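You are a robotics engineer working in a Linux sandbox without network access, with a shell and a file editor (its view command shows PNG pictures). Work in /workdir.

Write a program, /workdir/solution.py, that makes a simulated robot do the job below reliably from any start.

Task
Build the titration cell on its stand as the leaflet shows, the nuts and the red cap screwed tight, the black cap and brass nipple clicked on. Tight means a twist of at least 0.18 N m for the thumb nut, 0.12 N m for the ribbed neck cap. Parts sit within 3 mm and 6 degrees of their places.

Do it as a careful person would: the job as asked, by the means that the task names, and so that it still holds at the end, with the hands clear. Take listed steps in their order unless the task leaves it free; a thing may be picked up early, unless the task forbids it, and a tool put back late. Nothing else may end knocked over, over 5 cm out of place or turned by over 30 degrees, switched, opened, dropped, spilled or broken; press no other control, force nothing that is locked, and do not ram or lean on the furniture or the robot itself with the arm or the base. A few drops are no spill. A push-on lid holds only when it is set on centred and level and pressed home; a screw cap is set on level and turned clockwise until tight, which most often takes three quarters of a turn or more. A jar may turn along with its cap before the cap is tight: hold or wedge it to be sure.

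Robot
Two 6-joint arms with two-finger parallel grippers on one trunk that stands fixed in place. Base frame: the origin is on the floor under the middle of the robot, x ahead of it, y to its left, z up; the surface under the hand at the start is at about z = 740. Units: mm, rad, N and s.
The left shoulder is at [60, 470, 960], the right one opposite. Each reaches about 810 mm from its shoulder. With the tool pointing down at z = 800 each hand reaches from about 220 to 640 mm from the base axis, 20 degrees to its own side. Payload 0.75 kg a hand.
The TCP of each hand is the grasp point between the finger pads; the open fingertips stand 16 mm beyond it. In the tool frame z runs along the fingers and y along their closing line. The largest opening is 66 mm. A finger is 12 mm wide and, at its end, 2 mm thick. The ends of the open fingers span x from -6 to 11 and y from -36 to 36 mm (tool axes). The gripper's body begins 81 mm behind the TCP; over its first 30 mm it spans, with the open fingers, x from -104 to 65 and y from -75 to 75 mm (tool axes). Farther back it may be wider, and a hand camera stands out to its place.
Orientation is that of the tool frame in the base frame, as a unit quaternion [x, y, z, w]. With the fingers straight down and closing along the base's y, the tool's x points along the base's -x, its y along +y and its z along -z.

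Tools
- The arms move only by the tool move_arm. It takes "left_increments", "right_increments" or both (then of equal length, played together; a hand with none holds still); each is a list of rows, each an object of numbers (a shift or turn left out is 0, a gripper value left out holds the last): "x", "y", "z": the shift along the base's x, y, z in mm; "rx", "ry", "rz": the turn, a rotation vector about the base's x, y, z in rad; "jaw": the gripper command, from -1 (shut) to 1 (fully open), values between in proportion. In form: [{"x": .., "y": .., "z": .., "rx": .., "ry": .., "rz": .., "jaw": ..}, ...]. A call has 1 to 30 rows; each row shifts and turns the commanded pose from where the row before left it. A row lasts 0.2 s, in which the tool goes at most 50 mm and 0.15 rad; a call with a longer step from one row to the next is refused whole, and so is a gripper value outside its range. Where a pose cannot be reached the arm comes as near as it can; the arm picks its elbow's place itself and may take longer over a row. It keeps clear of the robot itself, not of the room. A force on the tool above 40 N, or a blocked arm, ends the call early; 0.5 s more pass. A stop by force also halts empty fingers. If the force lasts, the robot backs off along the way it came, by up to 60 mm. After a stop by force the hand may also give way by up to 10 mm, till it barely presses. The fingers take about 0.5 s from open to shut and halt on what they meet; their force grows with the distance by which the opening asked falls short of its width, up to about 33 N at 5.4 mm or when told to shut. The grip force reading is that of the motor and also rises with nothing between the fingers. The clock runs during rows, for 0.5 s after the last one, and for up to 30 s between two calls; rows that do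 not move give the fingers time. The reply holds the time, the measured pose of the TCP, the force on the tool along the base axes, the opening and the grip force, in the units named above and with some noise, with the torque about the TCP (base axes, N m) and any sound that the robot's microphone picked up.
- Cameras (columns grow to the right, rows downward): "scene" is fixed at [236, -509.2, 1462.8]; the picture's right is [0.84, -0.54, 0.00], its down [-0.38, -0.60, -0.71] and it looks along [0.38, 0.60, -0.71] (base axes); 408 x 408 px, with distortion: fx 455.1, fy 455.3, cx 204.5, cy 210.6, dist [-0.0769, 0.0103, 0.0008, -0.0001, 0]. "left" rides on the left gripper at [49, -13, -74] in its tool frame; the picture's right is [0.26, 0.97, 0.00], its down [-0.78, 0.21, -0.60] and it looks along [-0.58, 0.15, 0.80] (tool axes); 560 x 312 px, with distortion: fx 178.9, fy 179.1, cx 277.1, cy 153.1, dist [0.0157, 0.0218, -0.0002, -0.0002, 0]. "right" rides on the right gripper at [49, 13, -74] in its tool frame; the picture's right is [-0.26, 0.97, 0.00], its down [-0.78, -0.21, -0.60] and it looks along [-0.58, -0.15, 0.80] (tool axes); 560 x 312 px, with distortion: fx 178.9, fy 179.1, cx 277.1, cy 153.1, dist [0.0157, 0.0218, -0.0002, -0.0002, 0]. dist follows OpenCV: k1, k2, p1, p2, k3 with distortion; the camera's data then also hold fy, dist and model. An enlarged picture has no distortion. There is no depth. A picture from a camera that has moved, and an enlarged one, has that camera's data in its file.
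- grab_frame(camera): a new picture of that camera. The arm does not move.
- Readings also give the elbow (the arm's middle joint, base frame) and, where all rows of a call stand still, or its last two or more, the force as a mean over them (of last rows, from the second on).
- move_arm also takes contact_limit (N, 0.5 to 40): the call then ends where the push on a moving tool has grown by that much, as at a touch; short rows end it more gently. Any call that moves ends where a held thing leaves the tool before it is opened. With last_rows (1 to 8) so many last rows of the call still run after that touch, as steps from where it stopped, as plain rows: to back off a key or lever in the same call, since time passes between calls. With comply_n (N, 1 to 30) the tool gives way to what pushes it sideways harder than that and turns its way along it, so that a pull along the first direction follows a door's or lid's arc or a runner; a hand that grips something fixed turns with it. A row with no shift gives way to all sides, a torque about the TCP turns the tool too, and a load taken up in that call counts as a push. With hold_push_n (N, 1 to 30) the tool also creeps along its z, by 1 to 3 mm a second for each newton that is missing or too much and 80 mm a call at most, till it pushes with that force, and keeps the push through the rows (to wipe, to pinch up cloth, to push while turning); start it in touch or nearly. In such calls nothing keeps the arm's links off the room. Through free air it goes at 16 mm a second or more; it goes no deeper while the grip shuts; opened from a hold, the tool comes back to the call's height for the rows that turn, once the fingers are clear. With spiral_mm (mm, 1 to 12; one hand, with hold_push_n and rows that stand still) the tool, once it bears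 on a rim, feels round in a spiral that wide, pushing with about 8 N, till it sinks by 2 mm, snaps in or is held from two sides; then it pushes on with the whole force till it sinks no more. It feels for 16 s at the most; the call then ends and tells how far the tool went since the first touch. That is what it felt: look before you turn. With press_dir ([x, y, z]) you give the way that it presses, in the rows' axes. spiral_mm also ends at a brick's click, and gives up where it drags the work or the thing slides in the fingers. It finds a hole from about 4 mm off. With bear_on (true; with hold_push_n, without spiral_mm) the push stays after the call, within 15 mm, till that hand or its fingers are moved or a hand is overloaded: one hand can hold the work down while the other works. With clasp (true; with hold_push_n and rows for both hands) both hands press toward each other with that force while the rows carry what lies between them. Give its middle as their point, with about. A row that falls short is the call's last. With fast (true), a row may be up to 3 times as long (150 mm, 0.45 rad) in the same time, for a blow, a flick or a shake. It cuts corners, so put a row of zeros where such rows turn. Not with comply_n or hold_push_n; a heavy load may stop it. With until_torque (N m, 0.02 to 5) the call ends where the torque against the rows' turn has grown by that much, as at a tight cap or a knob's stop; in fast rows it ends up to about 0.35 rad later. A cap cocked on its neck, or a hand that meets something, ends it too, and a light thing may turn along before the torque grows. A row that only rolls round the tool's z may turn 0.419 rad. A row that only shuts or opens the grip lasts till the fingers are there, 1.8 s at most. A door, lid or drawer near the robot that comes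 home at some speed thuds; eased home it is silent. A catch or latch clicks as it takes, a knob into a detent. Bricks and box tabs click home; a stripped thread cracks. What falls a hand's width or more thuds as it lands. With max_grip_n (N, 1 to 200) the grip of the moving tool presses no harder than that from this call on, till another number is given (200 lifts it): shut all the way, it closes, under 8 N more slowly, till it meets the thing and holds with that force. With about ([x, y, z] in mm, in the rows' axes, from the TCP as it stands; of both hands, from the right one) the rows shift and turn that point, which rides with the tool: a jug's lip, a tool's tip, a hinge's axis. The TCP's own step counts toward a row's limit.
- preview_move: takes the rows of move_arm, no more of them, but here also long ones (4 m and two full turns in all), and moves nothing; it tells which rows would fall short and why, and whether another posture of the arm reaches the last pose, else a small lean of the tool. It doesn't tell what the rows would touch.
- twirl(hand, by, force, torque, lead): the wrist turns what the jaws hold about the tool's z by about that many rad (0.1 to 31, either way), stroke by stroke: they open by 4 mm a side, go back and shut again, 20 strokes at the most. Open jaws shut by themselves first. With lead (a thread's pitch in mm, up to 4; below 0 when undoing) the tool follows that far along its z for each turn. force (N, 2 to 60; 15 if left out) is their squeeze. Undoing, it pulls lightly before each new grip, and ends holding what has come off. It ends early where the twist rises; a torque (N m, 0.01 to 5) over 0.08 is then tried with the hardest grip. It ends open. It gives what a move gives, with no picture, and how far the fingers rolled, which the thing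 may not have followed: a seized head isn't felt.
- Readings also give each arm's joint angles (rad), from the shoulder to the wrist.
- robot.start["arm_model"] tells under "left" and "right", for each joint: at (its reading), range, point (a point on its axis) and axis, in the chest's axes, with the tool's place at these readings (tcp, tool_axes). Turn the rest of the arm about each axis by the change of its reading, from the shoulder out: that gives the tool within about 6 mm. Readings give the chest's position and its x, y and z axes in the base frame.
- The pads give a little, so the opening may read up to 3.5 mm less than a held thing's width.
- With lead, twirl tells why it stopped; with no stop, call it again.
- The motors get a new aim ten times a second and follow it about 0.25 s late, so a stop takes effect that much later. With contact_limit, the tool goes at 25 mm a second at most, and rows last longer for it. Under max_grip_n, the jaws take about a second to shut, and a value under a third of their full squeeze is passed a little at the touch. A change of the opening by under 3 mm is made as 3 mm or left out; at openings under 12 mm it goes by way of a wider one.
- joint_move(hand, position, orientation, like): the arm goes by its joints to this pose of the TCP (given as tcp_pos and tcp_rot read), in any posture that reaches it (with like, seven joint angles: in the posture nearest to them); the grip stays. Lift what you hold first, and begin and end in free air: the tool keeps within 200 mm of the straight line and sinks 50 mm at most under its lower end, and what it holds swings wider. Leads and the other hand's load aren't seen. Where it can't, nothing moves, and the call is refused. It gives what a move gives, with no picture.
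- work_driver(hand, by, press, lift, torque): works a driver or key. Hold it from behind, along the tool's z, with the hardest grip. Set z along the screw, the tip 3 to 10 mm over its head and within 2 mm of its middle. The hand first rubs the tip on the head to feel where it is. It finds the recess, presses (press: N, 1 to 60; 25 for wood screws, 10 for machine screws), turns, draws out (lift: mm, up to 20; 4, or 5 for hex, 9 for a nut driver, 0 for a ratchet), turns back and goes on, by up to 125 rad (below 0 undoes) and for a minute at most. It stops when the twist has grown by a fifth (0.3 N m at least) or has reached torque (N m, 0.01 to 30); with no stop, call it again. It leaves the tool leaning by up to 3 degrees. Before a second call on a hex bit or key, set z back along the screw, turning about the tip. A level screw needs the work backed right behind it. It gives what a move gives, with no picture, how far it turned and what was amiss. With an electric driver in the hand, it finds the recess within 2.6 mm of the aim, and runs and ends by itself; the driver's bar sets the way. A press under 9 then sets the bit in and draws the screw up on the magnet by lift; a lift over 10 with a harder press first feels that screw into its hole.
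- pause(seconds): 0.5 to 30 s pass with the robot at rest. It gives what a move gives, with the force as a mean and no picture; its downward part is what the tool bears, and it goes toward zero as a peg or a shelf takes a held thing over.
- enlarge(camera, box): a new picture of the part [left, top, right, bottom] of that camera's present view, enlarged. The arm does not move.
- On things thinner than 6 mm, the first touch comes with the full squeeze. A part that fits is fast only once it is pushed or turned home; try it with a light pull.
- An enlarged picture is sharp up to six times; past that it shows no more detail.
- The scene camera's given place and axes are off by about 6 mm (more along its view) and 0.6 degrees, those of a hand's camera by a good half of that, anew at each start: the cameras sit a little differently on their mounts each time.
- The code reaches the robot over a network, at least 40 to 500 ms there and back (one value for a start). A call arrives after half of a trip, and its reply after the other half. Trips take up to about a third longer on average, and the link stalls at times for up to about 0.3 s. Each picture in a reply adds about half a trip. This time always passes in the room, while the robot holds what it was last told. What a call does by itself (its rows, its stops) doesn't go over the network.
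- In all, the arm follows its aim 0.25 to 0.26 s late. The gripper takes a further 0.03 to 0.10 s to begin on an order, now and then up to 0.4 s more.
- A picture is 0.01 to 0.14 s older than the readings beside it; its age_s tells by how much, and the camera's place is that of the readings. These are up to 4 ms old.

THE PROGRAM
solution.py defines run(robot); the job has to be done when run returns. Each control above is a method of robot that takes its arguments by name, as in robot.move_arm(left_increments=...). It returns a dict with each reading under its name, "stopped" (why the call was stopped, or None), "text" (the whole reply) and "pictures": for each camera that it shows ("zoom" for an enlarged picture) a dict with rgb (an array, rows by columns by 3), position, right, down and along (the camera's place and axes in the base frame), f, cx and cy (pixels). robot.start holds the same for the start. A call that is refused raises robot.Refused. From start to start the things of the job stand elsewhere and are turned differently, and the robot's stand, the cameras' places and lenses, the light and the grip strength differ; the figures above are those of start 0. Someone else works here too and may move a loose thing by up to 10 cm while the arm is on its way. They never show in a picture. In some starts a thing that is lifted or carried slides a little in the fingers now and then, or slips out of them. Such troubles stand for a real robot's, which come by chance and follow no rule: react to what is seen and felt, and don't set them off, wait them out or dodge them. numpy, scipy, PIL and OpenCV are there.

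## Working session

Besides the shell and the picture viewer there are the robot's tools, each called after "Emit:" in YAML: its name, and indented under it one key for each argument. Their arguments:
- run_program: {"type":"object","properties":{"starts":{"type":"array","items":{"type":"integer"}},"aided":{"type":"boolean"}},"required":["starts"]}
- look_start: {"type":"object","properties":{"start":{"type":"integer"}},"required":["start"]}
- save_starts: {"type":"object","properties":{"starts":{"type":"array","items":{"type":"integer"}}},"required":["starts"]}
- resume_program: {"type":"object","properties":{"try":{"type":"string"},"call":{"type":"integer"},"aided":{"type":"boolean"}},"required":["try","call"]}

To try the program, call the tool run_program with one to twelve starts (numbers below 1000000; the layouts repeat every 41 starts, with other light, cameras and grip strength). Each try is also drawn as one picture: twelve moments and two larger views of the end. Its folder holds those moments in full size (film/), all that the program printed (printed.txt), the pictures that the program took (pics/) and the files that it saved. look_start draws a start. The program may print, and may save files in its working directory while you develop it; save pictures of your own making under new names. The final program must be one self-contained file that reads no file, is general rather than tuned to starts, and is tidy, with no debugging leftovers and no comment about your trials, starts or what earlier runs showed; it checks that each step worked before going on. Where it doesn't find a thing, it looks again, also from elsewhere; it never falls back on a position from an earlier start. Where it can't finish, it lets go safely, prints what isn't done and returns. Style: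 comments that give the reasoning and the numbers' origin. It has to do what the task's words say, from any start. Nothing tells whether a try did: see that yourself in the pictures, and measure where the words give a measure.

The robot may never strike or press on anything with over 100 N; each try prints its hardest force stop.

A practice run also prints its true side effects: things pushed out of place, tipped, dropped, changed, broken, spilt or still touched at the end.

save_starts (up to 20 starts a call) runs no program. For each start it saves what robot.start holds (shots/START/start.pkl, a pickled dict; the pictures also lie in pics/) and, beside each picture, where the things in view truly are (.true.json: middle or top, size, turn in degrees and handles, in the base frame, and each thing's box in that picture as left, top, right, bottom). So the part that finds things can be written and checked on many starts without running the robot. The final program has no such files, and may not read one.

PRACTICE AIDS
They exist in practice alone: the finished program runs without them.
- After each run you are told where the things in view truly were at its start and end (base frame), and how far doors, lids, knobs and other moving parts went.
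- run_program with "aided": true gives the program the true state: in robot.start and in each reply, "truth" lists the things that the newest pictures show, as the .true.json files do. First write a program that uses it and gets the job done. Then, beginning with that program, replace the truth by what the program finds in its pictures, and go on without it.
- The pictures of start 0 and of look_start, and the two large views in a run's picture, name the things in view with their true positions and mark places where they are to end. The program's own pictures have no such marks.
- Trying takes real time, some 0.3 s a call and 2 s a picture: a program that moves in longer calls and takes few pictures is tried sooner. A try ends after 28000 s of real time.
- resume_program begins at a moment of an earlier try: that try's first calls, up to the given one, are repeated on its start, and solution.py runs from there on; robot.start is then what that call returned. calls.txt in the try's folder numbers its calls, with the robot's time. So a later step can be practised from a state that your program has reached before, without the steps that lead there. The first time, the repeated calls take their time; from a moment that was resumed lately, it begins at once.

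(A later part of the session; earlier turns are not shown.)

```bash
cd /workdir; ls; ls src dev; wc -l src/*; cat src/70_find.py
```

```text
dev
pics
runs
shots
solution.py
src
start0
dev:
__pycache__
aid.py
att.py
attic
bardrop.py
bp.py
build.py
core.py
ctx.sh
dims.py
dropplot.py
drops.py
fitdims.py
fits.py
go.py
grid.py
harness.py
held.py
hyst.py
kin.py
land.py
land2.py
lint.py
live.py
loose.py
margins.py
mont.py
off.py
offl.py
parts.py
poke0.py
pour.py
pv.py
rec.py
refit.py
rel.py
seatstat.py
slides.py
sm.py
sm.sh
standtrack.py
stub.py
sub.py
sur.py
sv.py
tries.py
vis.py

src:
10_geometry.py
20_parts.py
30_belief.py
40_arm.py
50_vision.py
60_bench.py
70_find.py
80_skills.py
82_fasten.py
90_job.py
   223 src/10_geometry.py
   182 src/20_parts.py
   136 src/30_belief.py
   271 src/40_arm.py
   283 src/50_vision.py
   221 src/60_bench.py
   212 src/70_find.py
   376 src/80_skills.py
   118 src/82_fasten.py
   260 src/90_job.py
  2282 total


# ----------------------------------------------------------------------------
# Finding things whose place is not known.
# ----------------------------------------------------------------------------

# How well one view tells the pose of a thing that is propped up on another.
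PROPPED_SPREAD = [5, 5, 6, 0.12, 0.12, 0.08]
# A pose, and the share of a thing's outline that lies on edges there.
Match = collections.namedtuple("Match", "share pose")
NO_MATCH = Match(0.0, None)


def better(*matches):
    return max(matches, key=lambda match: match.share)


def is_propped(kind, R):
    return all(abs(lean(R) - lean(rest)) > 0.01 for rest in kind.rests())


def lying_spread(kind, R):
    """How well the place of a thing is known that has been found or set down."""
    if is_propped(kind, R):
        return PROPPED_SPREAD
    on_side = abs(R[2, 2]) < 0.7
    return [2.5, 2.5, 0.05 + 0.4 * on_side, 0.03 * on_side, 0.03 * on_side, 0.02 * kind.keyed + 0.1 * on_side]


class Finder(Bench):
    # A thing in full view shows edges along 0.5 to 0.75 of its outline;
    # laid on some other thing, the outline gets 0.4 at most.
    SURE, LIKELY, MAYBE = 0.6, 0.45, 0.3
    # Points whose views, about 200 by 350 mm each, cover the bench with overlap.
    GRID = [np.array([x, y, TABLE + 10]) for i, y in enumerate((400, 220, 40, -70, -220))
            for x in (380, 520, 660)[::(-1) ** i]]

    def overlook(self, target, margin=105, arm=None, swung=0.0, tilt=0.15, roll=0.0, distance=330):
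        """Views from high above, as steep as the arm's reach allows: one, or none."""
        arm = arm or (self.left if target[1] > 0 else self.right)
        camera, tilts = arm.camera, np.r_[np.arange(tilt, 1.0, 0.15), np.arange(tilt, -0.5, -0.15)[1:]]
        with contextlib.suppress(Hitch):
            self.park(arm.other)
            room = Room(self, arm)
            for tilt in tilts:
                R = tool(bearing(target - arm.shoulder) + swung, tilt, roll)
                q = arm.solve(target - R @ (camera.p + camera.R @ SIGHT * distance), R)
                if arm.strain(q) < 4 and room.left(q, OPENING) >= 22:
                    self.go(arm, q, OPENING)
                    return [camera.shoot(target[None], margin)]
        return []

    def taken(self, kind, pose, depth):
        """True if a thing could not lie there: so deep within another, or where one like it is."""
        surface, middle = kind.skin @ pose[1].T + pose[0], Body(kind.solids, *pose).middle
        return any(t.body().clearance(surface, 0) < -depth or t.kind is kind and norm(t.body().middle - middle) < 15
                   for t in self.things)

    def borrowed(self, view, body):
        """The share of an outline that runs within 1.5 mm of those of known things, where edges prove nothing."""
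        sight = unit(body.middle - view.eye)
        near = [b for b in (t.body() for t in self.things)
                if norm(np.cross(b.middle - view.eye, sight)) < b.size + body.size]
        own, *known = [view.project(view.outline(b, [o for o in near if o is not b])[0]) for b in [body] + near]
        apart = norm(own[:, None] - np.vstack([own[:0], *known])).min(1, initial=np.inf)
        return (apart < max(1.5 * view.scale(), 4)).sum() / (len(own) + 1)

    def settle(self, thing, family, view, p, R, propped=False):
        """How well the thing, and what stands in it, can be made to fit from this guess."""
        thing.put(None, p, R, PROPPED_SPREAD if propped else [4, 4, 1, 0.01, 0.01, 0.04])
        fit = Fit(view, family, self.blockers(view, family)).run(1)
        whole = sum(len(view.outline(body, [], -np.inf)[0]) for body in fit.bodies)
        found = fit.bodies[0].moved(fit.twist[:6], fit.bodies[0].middle)
        share = fit.support @ fit.count / (fit.count.sum() + 0.4 * (whole - fit.count.sum()))
        if share > self.MAYBE:
            lent = self.borrowed(view, found)
            self.log("   settle", thing.name, share, lent, found.p)
            share -= 0.35 * lent
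        match = Match(share, (np.r_[found.p[:2], p[2]], turn(EZ * fit.twist[5]) @ R))
        if propped:
            # With more freedom an outline fits better by chance, too.
            match = Match(share - 0.04, (found.p, found.R))
        return NO_MATCH if self.taken(thing.kind, match.pose, 6 if propped else 3) else match

    def match(self, thing, family, view, pixel, floor, rests, propped):
        """The best match of the thing, resting on the floor in one of these ways, with its patch near the pixel."""
        kind, guesses = thing.kind, []
        patch, reach = kind.patch[:3], (6 + 0.5 * kind.patch[3]) * view.scale()
        for rest in rests:
            # A turn by one step moves the outline by 7 px, the width of an edge in the maps.
            size = norm((kind.skin - patch) @ rest[:2].T).max() * view.scale()
            turns = int(2 * np.pi * size / 7) if kind.keyed or abs(rest[2, 2]) < 0.99 else 1
            height = floor - ((kind.skin - patch) @ rest[2]).min()
            for R in (rz(2 * np.pi * i / turns) @ rest for i in range(turns)):
                P, T = view.outline(Body(kind.solids, view.hit(pixel, height) - R @ patch, R), [], -reach)
                for score, shift in view.shifts(P, T, reach, 1) if len(P) > 7 else ():
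                    guesses.append((score * len(P) ** 0.5, view.hit(pixel + shift, height) - R @ patch, R))
        best, tried = NO_MATCH, []
        for _, p, R in sorted(guesses, key=lambda guess: -guess[0]):
            if (len(tried) < 3 + 3 * propped and all(abs(R - other).max() > 0.15 for other in tried)
                    and not self.taken(kind, (p, R), 10)):
                tried.append(R)
                best = better(best, self.settle(thing, family, view, p, R, propped))
        if kind.keyed and best.share > self.MAYBE:
            # The two ends of the tray, the rack or the head differ only by what stands on them.
            best = better(best, self.settle(thing, family, view, best.pose[0], best.pose[1] @ rz(np.pi), propped))
        return best

    def pick_out(self, thing, family, views, fallen, done=()):
        """The best match among the likeliest patches of some views, leaving out the places that are done."""
        kind, best = thing.kind, NO_MATCH
        shelves = [(t.body(), solid) for t in self.things for solid in t.kind.solids
                   if fallen and isinstance(solid, Block) and lean(t.pose()[1]) < 0.1]
        blobs = [(view, strength, pixel, floor) for view in views for strength, pixel, floor in
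                 view.blobs(kind.colour, kind.patch[3], self.blockers(view, family), shelves)
                 if all(norm(view.hit(pixel, body.middle[2]) - body.middle) > body.size for body in done)]
        blobs.sort(key=lambda blob: -blob[1])
        tries = [(blob, [np.eye(3)], False) for blob in blobs[:6]]
        if fallen:
            tries = [(blob, kind.rests(), False) for blob in blobs[:10]]
            tries += [(blob, kind.leans(), True) for blob in blobs[:3 if kind.colour else 0]]
        for (view, _, pixel, floor), rests, propped in tries:
            best = better(best, self.match(thing, family, view, pixel, floor, rests, propped))
            self.log("  blob", thing.name, _, views.index(view), propped, best.share, best.pose and best.pose[0], best.pose and lean(best.pose[1]) / DEG)
            if best.share > self.SURE:
                break
        return best

    def sift(self, thing, family, views, fallen, done):
        """The best of up to three matches in some views. A look from nearer tells a true
        match from a chance one; the places looked at so are added to those that are done."""
        best = NO_MATCH
        for _ in range(3):
            match = self.pick_out(thing, family, views, fallen, done)
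            if match.share <= self.MAYBE or (match.share >= self.SURE and not fallen):
                return better(best, match)
            body = Body(thing.kind.solids, *match.pose)
            done.append(body)
            for view in self.overlook(body.middle, body.size + 15, tilt=0.3, distance=200 + body.size):
                again = self.settle(thing, family, view, *match.pose, is_propped(thing.kind, match.pose[1]))
                match = better(again, self.pick_out(thing, family, [view], fallen))
            self.log("  near", thing.name, match.share, match.pose and match.pose[0])
            best = better(best, match)
            if best.share > self.SURE:
                break
        return best

    def find(self, thing, views=(), fallen=False):
        """Looks in the given views, then round its last place and on over the whole
        bench, and then all over again from other sides. What has fallen may lie on
        any of its sides, and on other things, so that chance matches come out higher.
        Once the whole bench has shown nothing better, a fainter match will do."""
        family, last = self.family(thing), np.r_[thing.pose()[0][:2], TABLE + 10]
        self.things = [t for t in self.things if t not in family]
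        points, best = [last] + sorted(self.GRID, key=lambda point: norm(point - last)), NO_MATCH
        for swung, tilt, enough in ((0, 0.15, self.LIKELY + 0.1 * fallen), (0.6, 0.45, 0.41), (-0.6, 0.45, 0.37)):
            fresh, done = (self.overlook(point, 115, swung=swung, tilt=tilt) for point in points), []
            for some in itertools.chain([views], fresh):
                best = better(best, self.sift(thing, family, some, fallen, done))
                self.log("find", thing.name, best.share, best.pose and best.pose[0])
                if best.share > enough:
                    thing.put(None, *best.pose, lying_spread(thing.kind, best.pose[1]))
                    self.things += family
                    if fallen:
                        body = thing.body()
                        for view in self.overlook(body.middle, body.size + 15, None, 0.6, 0.6, 0, 200 + body.size):
                            self.fit(view, thing)
                    return
            views = ()
        raise Trouble("the %s is nowhere to be seen" % thing.name)

    def calibrate(self, stand):
        """Finds each arm's errors by looking at the stand from unlike postures."""
        stand.loosen([25, 25, 0, 0, 0, 0.06])
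        for arm in self.arms:
            seen = 0
            # The first views are fitted far from the truth; they are taken again at the end.
            for tilt, swung, roll in ((0.1, 0, 0), (0.7, -0.4, 0.5), (0.6, 0.4, -0.6), (0.3, 0.3, 1.2),
                                      (0.4, -0.3, -1.2), (0.75, 0, 0), (0.1, 0, 0)):
                for view in self.overlook(stand.point(0, 0, 60), 95, arm, swung, tilt, roll, 290):
                    seen += self.fit(view, stand)
            if seen < 4:
                raise Trouble("the %s hand's camera does not make out the stand" % arm.side)

    def find_leaflet(self):
        """It leans by 30 degrees at the far end of the hands' reach, and only has to
        be kept clear of. Its panels look alike, so the fit is begun at several places."""
        leaflet = self.add("leaflet", LEAFLET)
        guesses = [(None, (720, y, TABLE + 3), ry(30 * DEG)) for y in range(-40, 260, 35)]
        for tilt, arm in itertools.product((0.9, 0.7, 0.5), self.arms):
            for view in self.overlook(np.array([760, 130, 850.0]), 280, arm, tilt=tilt, distance=480):
                if self.try_out(view, leaflet, guesses, [15, 12, 2, 0.005, 0.01, 0.04]):
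                    self.log("leaflet", leaflet.p)
                    self.things.append(leaflet)
                    return

    def survey(self):
        stand = self.add("stand", STAND)
        self.find(stand)
        # Its two long sides are alike but for the label, which faces the worker.
        if stand.R[0, 1] < 0:
            stand.R = stand.R @ rz(np.pi)
        self.calibrate(stand)
        self.find_leaflet()
        tray, rack = self.add("tray", TRAY), self.add("rack", RACK)
        for name, (kind, x, y) in POCKETS.items():
            self.add(name, kind, Seat(tray, (x, y, 4 - kind.foot), 6))
        for name, (kind, x) in HOLES.items():
            self.add(name, kind, Seat(rack, (x, 0, RACK.top), -kind.foot))
        views = [view for point in self.GRID for view in self.overlook(point)]
        for thing in [tray, rack] + [self.add(name, kind) for name, kind in LOOSE.items()]:
            self.find(thing, views)
```

```bash
cd /workdir; cat src/90_job.py; cat dev/stub.py; cat dev/build.py
```

```text
# ----------------------------------------------------------------------------
# The job.
# ----------------------------------------------------------------------------

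class Job(Fitter):
    def __init__(self, robot):
        super().__init__(robot)
        self.to_do, self.flaws = [*POCKETS, *LOOSE, *HOLES], []

    # --- when something is amiss ---

    def confirm(self, thing):
        """Looks at the stand, the tray or the rack from above. If it is not where it was,
        its outline is sought as far as it may have been moved, which is 10 cm."""
        p, R = thing.p, thing.R
        family, middle = [t for t in self.family(thing) if t in self.things], thing.point(0, 0, thing.kind.top / 2)
        thing.loosen([3, 3, 0, 0, 0, 0.03])
        for view in self.overlook(middle, thing.kind.radius + 15, tilt=0.45, distance=300):
            if self.fit(view, *family):
                return
        guesses = [(None, p, rz(angle) @ R) for angle in np.arange(-0.75, 0.8, 0.15)]
        for swung in (0, 0.6, -0.6):
            for view in self.overlook(middle, thing.kind.radius + 110, None, swung, 0.3, distance=360):
                if self.try_out(view, thing, guesses, [35, 35, 0.05, 0, 0, 0.05]):
                    return
        thing.put(None, p, R, lying_spread(thing.kind, R))
        self.find(thing)

    def stuck_in(self, thing, slot):
        """Looks whether a thing sits in a seat or a pocket, perhaps high, or cocked in
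        its mouth. What one view suggests, the next has to bear out."""
        leans = [np.eye(3)] + [turn(size * rz(k * np.pi / 3)[0]) for size in (0.25, 0.5) for k in range(6)]
        base, at, entry, foot, last = slot.base, slot.at, slot.entry, thing.kind.foot * EZ, thing.pose()
        turned = rz(bearing(base.pose()[1].T @ last[1][:, 0]))
        guesses = ([(base, at + (entry - 4) * EZ + foot - W @ foot, W @ turned) for W in leans]
                   + [(base, at + height * EZ, turned) for height in np.arange(0, entry - 4, 6)])
        middle = base.point(*at + (thing.kind.top + entry) / 2 * EZ)
        size, found = thing.body().size, False
        for swung, tilt in ((0, 0.8), (0.7, 0.5), (-0.7, 0.5), (0.3, 0.2)):
            for view in self.overlook(middle, size + 12, None, swung, tilt, distance=190 + size):
                if found and self.fit(view, thing, least=0.48):
                    return True
                found = self.try_out(view, thing, guesses, [1.5, 1.5, 3, 0.07, 0.07, 0])
        thing.put(None, *last, np.zeros(6))
        return False

    def recover(self, thing, seat):
        """Finds out how things stand after a hitch: whether the stand is still in its
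        place, how the thing is held, or else where it has got to."""
        stand, holder = self.named["stand"], next((arm for arm in self.arms if thing.parent is arm and arm.held), None)
        for arm in self.arms:
            if arm is not holder:
                arm.let_go()
        if holder or thing is stand:
            self.confirm(stand)
            if holder and not self.refit(holder, thing):
                self.put_down(thing)
            return
        # What was let go near its pocket or its seat has most likely dropped into that.
        last, rest = thing.pose(), [t for t in self.things if t is not thing]
        slots = [slot for slot in (thing.home, seat) if slot and norm((slot.pose()[0] - last[0])[:2]) < 40]
        if thing.parent in self.arms:
            self.things = rest
            thing.put(None, *last, np.zeros(6))
        self.confirm(stand)
        self.things = rest
        self.save("lost")
        for slot in slots:
            if slot is thing.home:
                self.confirm(slot.base)
            if thing.kind is STIR_BAR and slot is seat:
                # The cup's mouth is 62 mm wide, and its wall hides much of what lies in it.
                thing.put(seat.base, seat.at - seat.R[:, 2] * STIR_BAR.top / 2, seat.R, np.zeros(6))
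            elif not self.stuck_in(thing, slot):
                continue
            self.things.append(thing)
            return
        self.find(thing, fallen=True)

    def persist(self, thing, seat, step):
        """Does a step until it tells that it has worked."""
        hitch = None
        for _ in range(8):
            try:
                if hitch:
                    self.recover(thing, seat)
                hitch = None
                if step():
                    return
                self.log("AGAIN", thing.name)
            except Hitch as new:
                self.log("LOST", thing.name, new)
                hitch = new
        raise Trouble("the %s does not come right: %s" % (thing.name, hitch or "it is not as it should be"))

    # --- the stand's place ---

    def workplace(self, stand):
        """Screwing needs an upright hand, which cannot reach the middle of the bench.
        Returns the nearest place for the stand where it can, and what lies in the way."""
        home, R = stand.pose()
        screws = [R @ (*at, 190) for at in (*POSTS, NECK)]
        foot = STAND.skin[STAND.skin[:, 2] < 12][::2] @ R.T
        others = [(t, t.body()) for t in self.things if t.parent is None and t is not stand]

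        places = []
        for x, y in itertools.product(range(360, 540, 10), range(0, 170, 10)):
            p = np.array([x, y, TABLE])
            cost = (sum(self.effort(p + at, 0).min() for at in screws)
                    + self.effort(p + 150 * EZ, 0.1).min()       # one hand reaches into the cup,
                    + self.effort(p + 200 * EZ, 0.6).max())      # and both reach the top of the cell
            places.append((cost + 0.02 * norm(p - home), p))
        best = 100, None, None
        for cost, p in sorted(places, key=lambda place: place[0]):
            if cost < best[0]:
                swept = np.vstack([foot + at for at in np.linspace(home, p, 2 + int(norm(p - home) / 20))[1:]])
                near = [t for t, body in others if body.clearance(swept, 20) < 20]
                cost += sum(4 if t.name in LOOSE else np.inf for t in near)
                best = min(best, (cost, p, near), key=lambda place: place[0])
        self.log("workplace", best[0], home, best[1], [t.name for t in best[2] or ()])
        if best[1] is None:
            raise Trouble("there is no place for the stand within reach")
        return best[1:]

    def drag(self, stand, place):
        """Slides the stand by the wall of its ring, which is low enough not to tip it."""
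        ways = []
        for arm, tilt in itertools.product(self.arms, self.TILTS):
            room = Room(self, arm, self.things, alone=True)
            for ease, hand in self.grasps(arm, stand, STAND.grip, tilt, 50):
                there = self.ease(room, compose((place, stand.R), hand), 10, 50)
                ways.append(Way(min(ease, there) - 2 * tilt, arm, hand, None))
        _, arm, hand, _ = max(ways, key=lambda way: way.ease)
        self.grasp(arm, stand, STAND.grip, hand)
        goal, short = compose((place, stand.R), hand), None
        # The stand's friction is about 14 N; a pull that is too strong would carry it too far.
        # Where more than that no longer moves it, the arm is at its limit, and needs a new hold.
        for force in range(9, 30, 3):
            short, before = (goal[0] - arm.pose()[0]) * [1, 1, 0], short
            self.log("   drag", force, short, arm.force)
            if short @ unit(place - stand.p) < 4 or (force > 18 and norm(short - before) < 1.5):
                break
            self.steer(arm, goal, 6, learn=0, push=force * unit(short))
        arm.relax()
        arm.jaw(STAND.grip.width + 10)
        stand.put(None, np.r_[(arm.pose()[0] - stand.R @ hand[0])[:2], TABLE], stand.R, [4, 4, 0.05, 0, 0, 0.1])
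        self.rise(arm, 50)
        self.confirm(stand)
        self.log("dragged", stand.p - place, bearing(stand.R[:, 0]) / DEG)

    def pull_near(self, stand):
        place, in_the_way = self.workplace(stand)
        track = [Body(STAND.solids, p, stand.R) for p in np.linspace(stand.p, place, 4)]
        for thing in in_the_way:
            self.persist(thing, None, lambda: self.put_down(thing, track) or True)
        if norm(stand.p - place) > 12:
            self.drag(stand, place)
        return norm(stand.p - place) <= 12

    # --- the steps ---

    def drop_in(self, bar, seat, along):
        """Lets the bar go 36 mm over the bottom, which is as deep in the cup as the fingers can open."""
        cup, drop = seat.base, 36
        turns = [rz(along - bearing(cup.pose()[1][:, 0]) + end) @ ry(side * np.pi / 2)
                 for end in (0, np.pi) for side in (1, -1)]
        way = self.fetch(bar, [Seat(cup, seat.at + drop * EZ - R[:, 2] * bar.kind.top / 2, seat.entry + 4 - drop, R,
                                    keyed=True, play=4) for R in turns])
        arm, over, hold = way.arm, way.seat, (bar.p, bar.R)
        spin = self.line_up(arm, bar, over)
        # The fingers hide most of the bar, so its hold is better known from the taking.
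        bar.put(arm, *hold, self.SLIDE)
        self.sink(arm, self.hand_for(bar, over, spin, 0), (over.entry, 20, 10, 4, 0), 1.0)
        self.log("bar at", cup.body().local(bar.point(0, 0, 12.5)), arm.force)
        arm.jaw(bar.kind.grip.width + over.play)
        bar.put(cup, over.at - drop * EZ, over.R, np.zeros(6))
        self.rise(arm, over.entry + 10)

    def lay_in(self, bar, seat):
        """The stir bar is to lie in the middle of the cup, along the line of the posts. No finger
        reaches the bottom, so a bar that has bounced astray stays so, and the rest is built."""
        cup, stand = seat.base, self.named["stand"]
        if bar.parent is not cup:
            self.drop_in(bar, seat, bearing(stand.R[:, 0]))
        bar.loosen([5, 5, 0.05, 0, 0, 0.2])
        seen = any(self.fit(view, bar, cup) for swung in (0, 0.6, -0.6)
                   for view in self.overlook(cup.point(0, 0, 20), 30, None, swung, distance=230))
        off, axis = bar.point(0, 0, bar.kind.top / 2) - seat.pose()[0], bar.pose()[1][:, 2]
        self.log("SEATED bar", seen, off @ stand.R, np.arcsin(axis @ stand.R[:, 1]) / DEG)
        if not seen or norm(off) > 3 or abs(axis @ stand.R[:, 1]) > np.sin(6 * DEG):
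            self.flaws.append("the stir bar is not seen within 3 mm and 6 degrees of its place in the cup")
        return True

    def steps(self):
        """The leaflet's steps 2 to 11: what to do with which part, its seat, and more.
        The entries are the lengths by which two parts overlap."""
        t = self.named
        stand, cup, head = t["stand"], t["cup"], t["head"]
        for ordinal, at in zip(("first", "second"), POSTS):
            yield self.place, ordinal + " spacer", Seat(stand, (*at, 40), 107)
        yield self.place, "cup", Seat(stand, (0, 0, 40), 12)
        # The bar goes in before the gasket narrows the cup's mouth.
        yield self.lay_in, "stir bar", Seat(cup, (0, 0, 7.5), 68, ry(np.pi / 2))
        # A fingertip may land on the cup's rim as early as the gasket's skirt (6 deep) would. The
        # skirt has 2 mm of play, so any landing counts as within, and the look afterwards decides.
        yield self.place, "gasket", Seat(cup, (0, 0, 75), 6 + 1 + self.WITHIN)
        yield self.place, "head", Seat(stand, (0, 0, 119.6), 27.4, keyed=True)
        # The torques leave 0.1 N m for the reading's noise and the wrist's own friction.
        for ordinal, at in zip(("first", "second"), POSTS):
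            yield self.screw_on, ordinal + " nut", Seat(stand, (*at, 133.6), 13.4), 0.3
        yield self.place, "septum", Seat(head, (*NECK, 28), -SEPTUM.foot)
        yield self.screw_on, "red cap", Seat(head, (*NECK, 17), 16), 0.22
        # The red cap bars the right hand from the yellow port, which therefore gets
        # the sleeve that is nearest to the left hand.
        sleeves = {"yellow": "first sleeve", "blue": "second sleeve", "green": "third sleeve"}
        for colour, name in sleeves.items():
            yield self.place, name, Seat(head, (*PORTS[colour], 14), -SLEEVE.foot)
        # The far ports come first, so that the hand need not reach over tall parts.
        for name, colour in (("generator", "blue"), ("indicator", "yellow"), ("gas inlet", "green")):
            yield self.place, name, Seat(t[sleeves[colour]], (0, 0, SLEEVE.top), -t[name].kind.foot)
        yield self.click_on, "nipple", Seat(t["gas inlet"], (0, 0, 19.8), 8), Grip((12.9, 24.8), 5.8)
        yield self.click_on, "black cap", Seat(t["indicator"], (0, 0, 23.75), 8), Grip((17, 21), 6)
        yield self.place, "bead tube", Seat(t["generator"], (0, 0, GENERATOR.top), -BEAD_TUBE.foot)
        yield self.place, "stopper", Seat(t["bead tube"], (0, 0, BEAD_TUBE.top), -STOPPER.foot)

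    def fit_part(self, do, name, seat, *more):
        thing = self.named[name]
        self.left.snapped = self.right.snapped = False
        self.persist(thing, seat, lambda: do(thing, seat, *more))
        self.to_do.remove(name)

    def work(self):
        self.survey()
        stand = self.named["stand"]
        self.persist(stand, None, lambda: self.pull_near(stand))
        for step in self.steps():
            self.fit_part(*step)

    def withdraw(self):
        """Sets down what a hand still holds, and takes both hands clear."""
        for thing in self.things:
            if thing.parent in self.arms and thing.parent.held:
                with contextlib.suppress(Trouble):
                    self.put_down(thing)
        for arm in self.arms:
            with contextlib.suppress(Trouble):
                arm.let_go()
                self.park(arm)


def run(robot):
    job = Job(robot)
    try:
        job.work()
    except Exception as trouble:      # whatever the cause, the hands have to let go and come clear
        job.flaws.append("%s; not fitted: %s" % (trouble, ", ".join(job.to_do)))
    job.withdraw()
    print("Not done: %s." % "; ".join(job.flaws) if job.flaws else "The titration cell is built.")
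import sys; sys.path.insert(0,'/workdir/dev')
from go import *
def run(robot): go(robot)
import glob,sys,re
def text(upto='99'):
    return ''.join(open(f).read() for f in sorted(glob.glob('/workdir/src/*.py')) if f.split('/')[-1][:2]<=upto)
def final():
    return ''.join(l for l in text().splitlines(True) if not re.match(r'\s*self\.(log|save)\(',l))
if __name__=='__main__':
    open('/workdir/dev/core.py','w').write(text())
    if len(sys.argv)>1: open('/workdir/solution.py','w').write(final()); compile(final(),'solution.py','exec')
```

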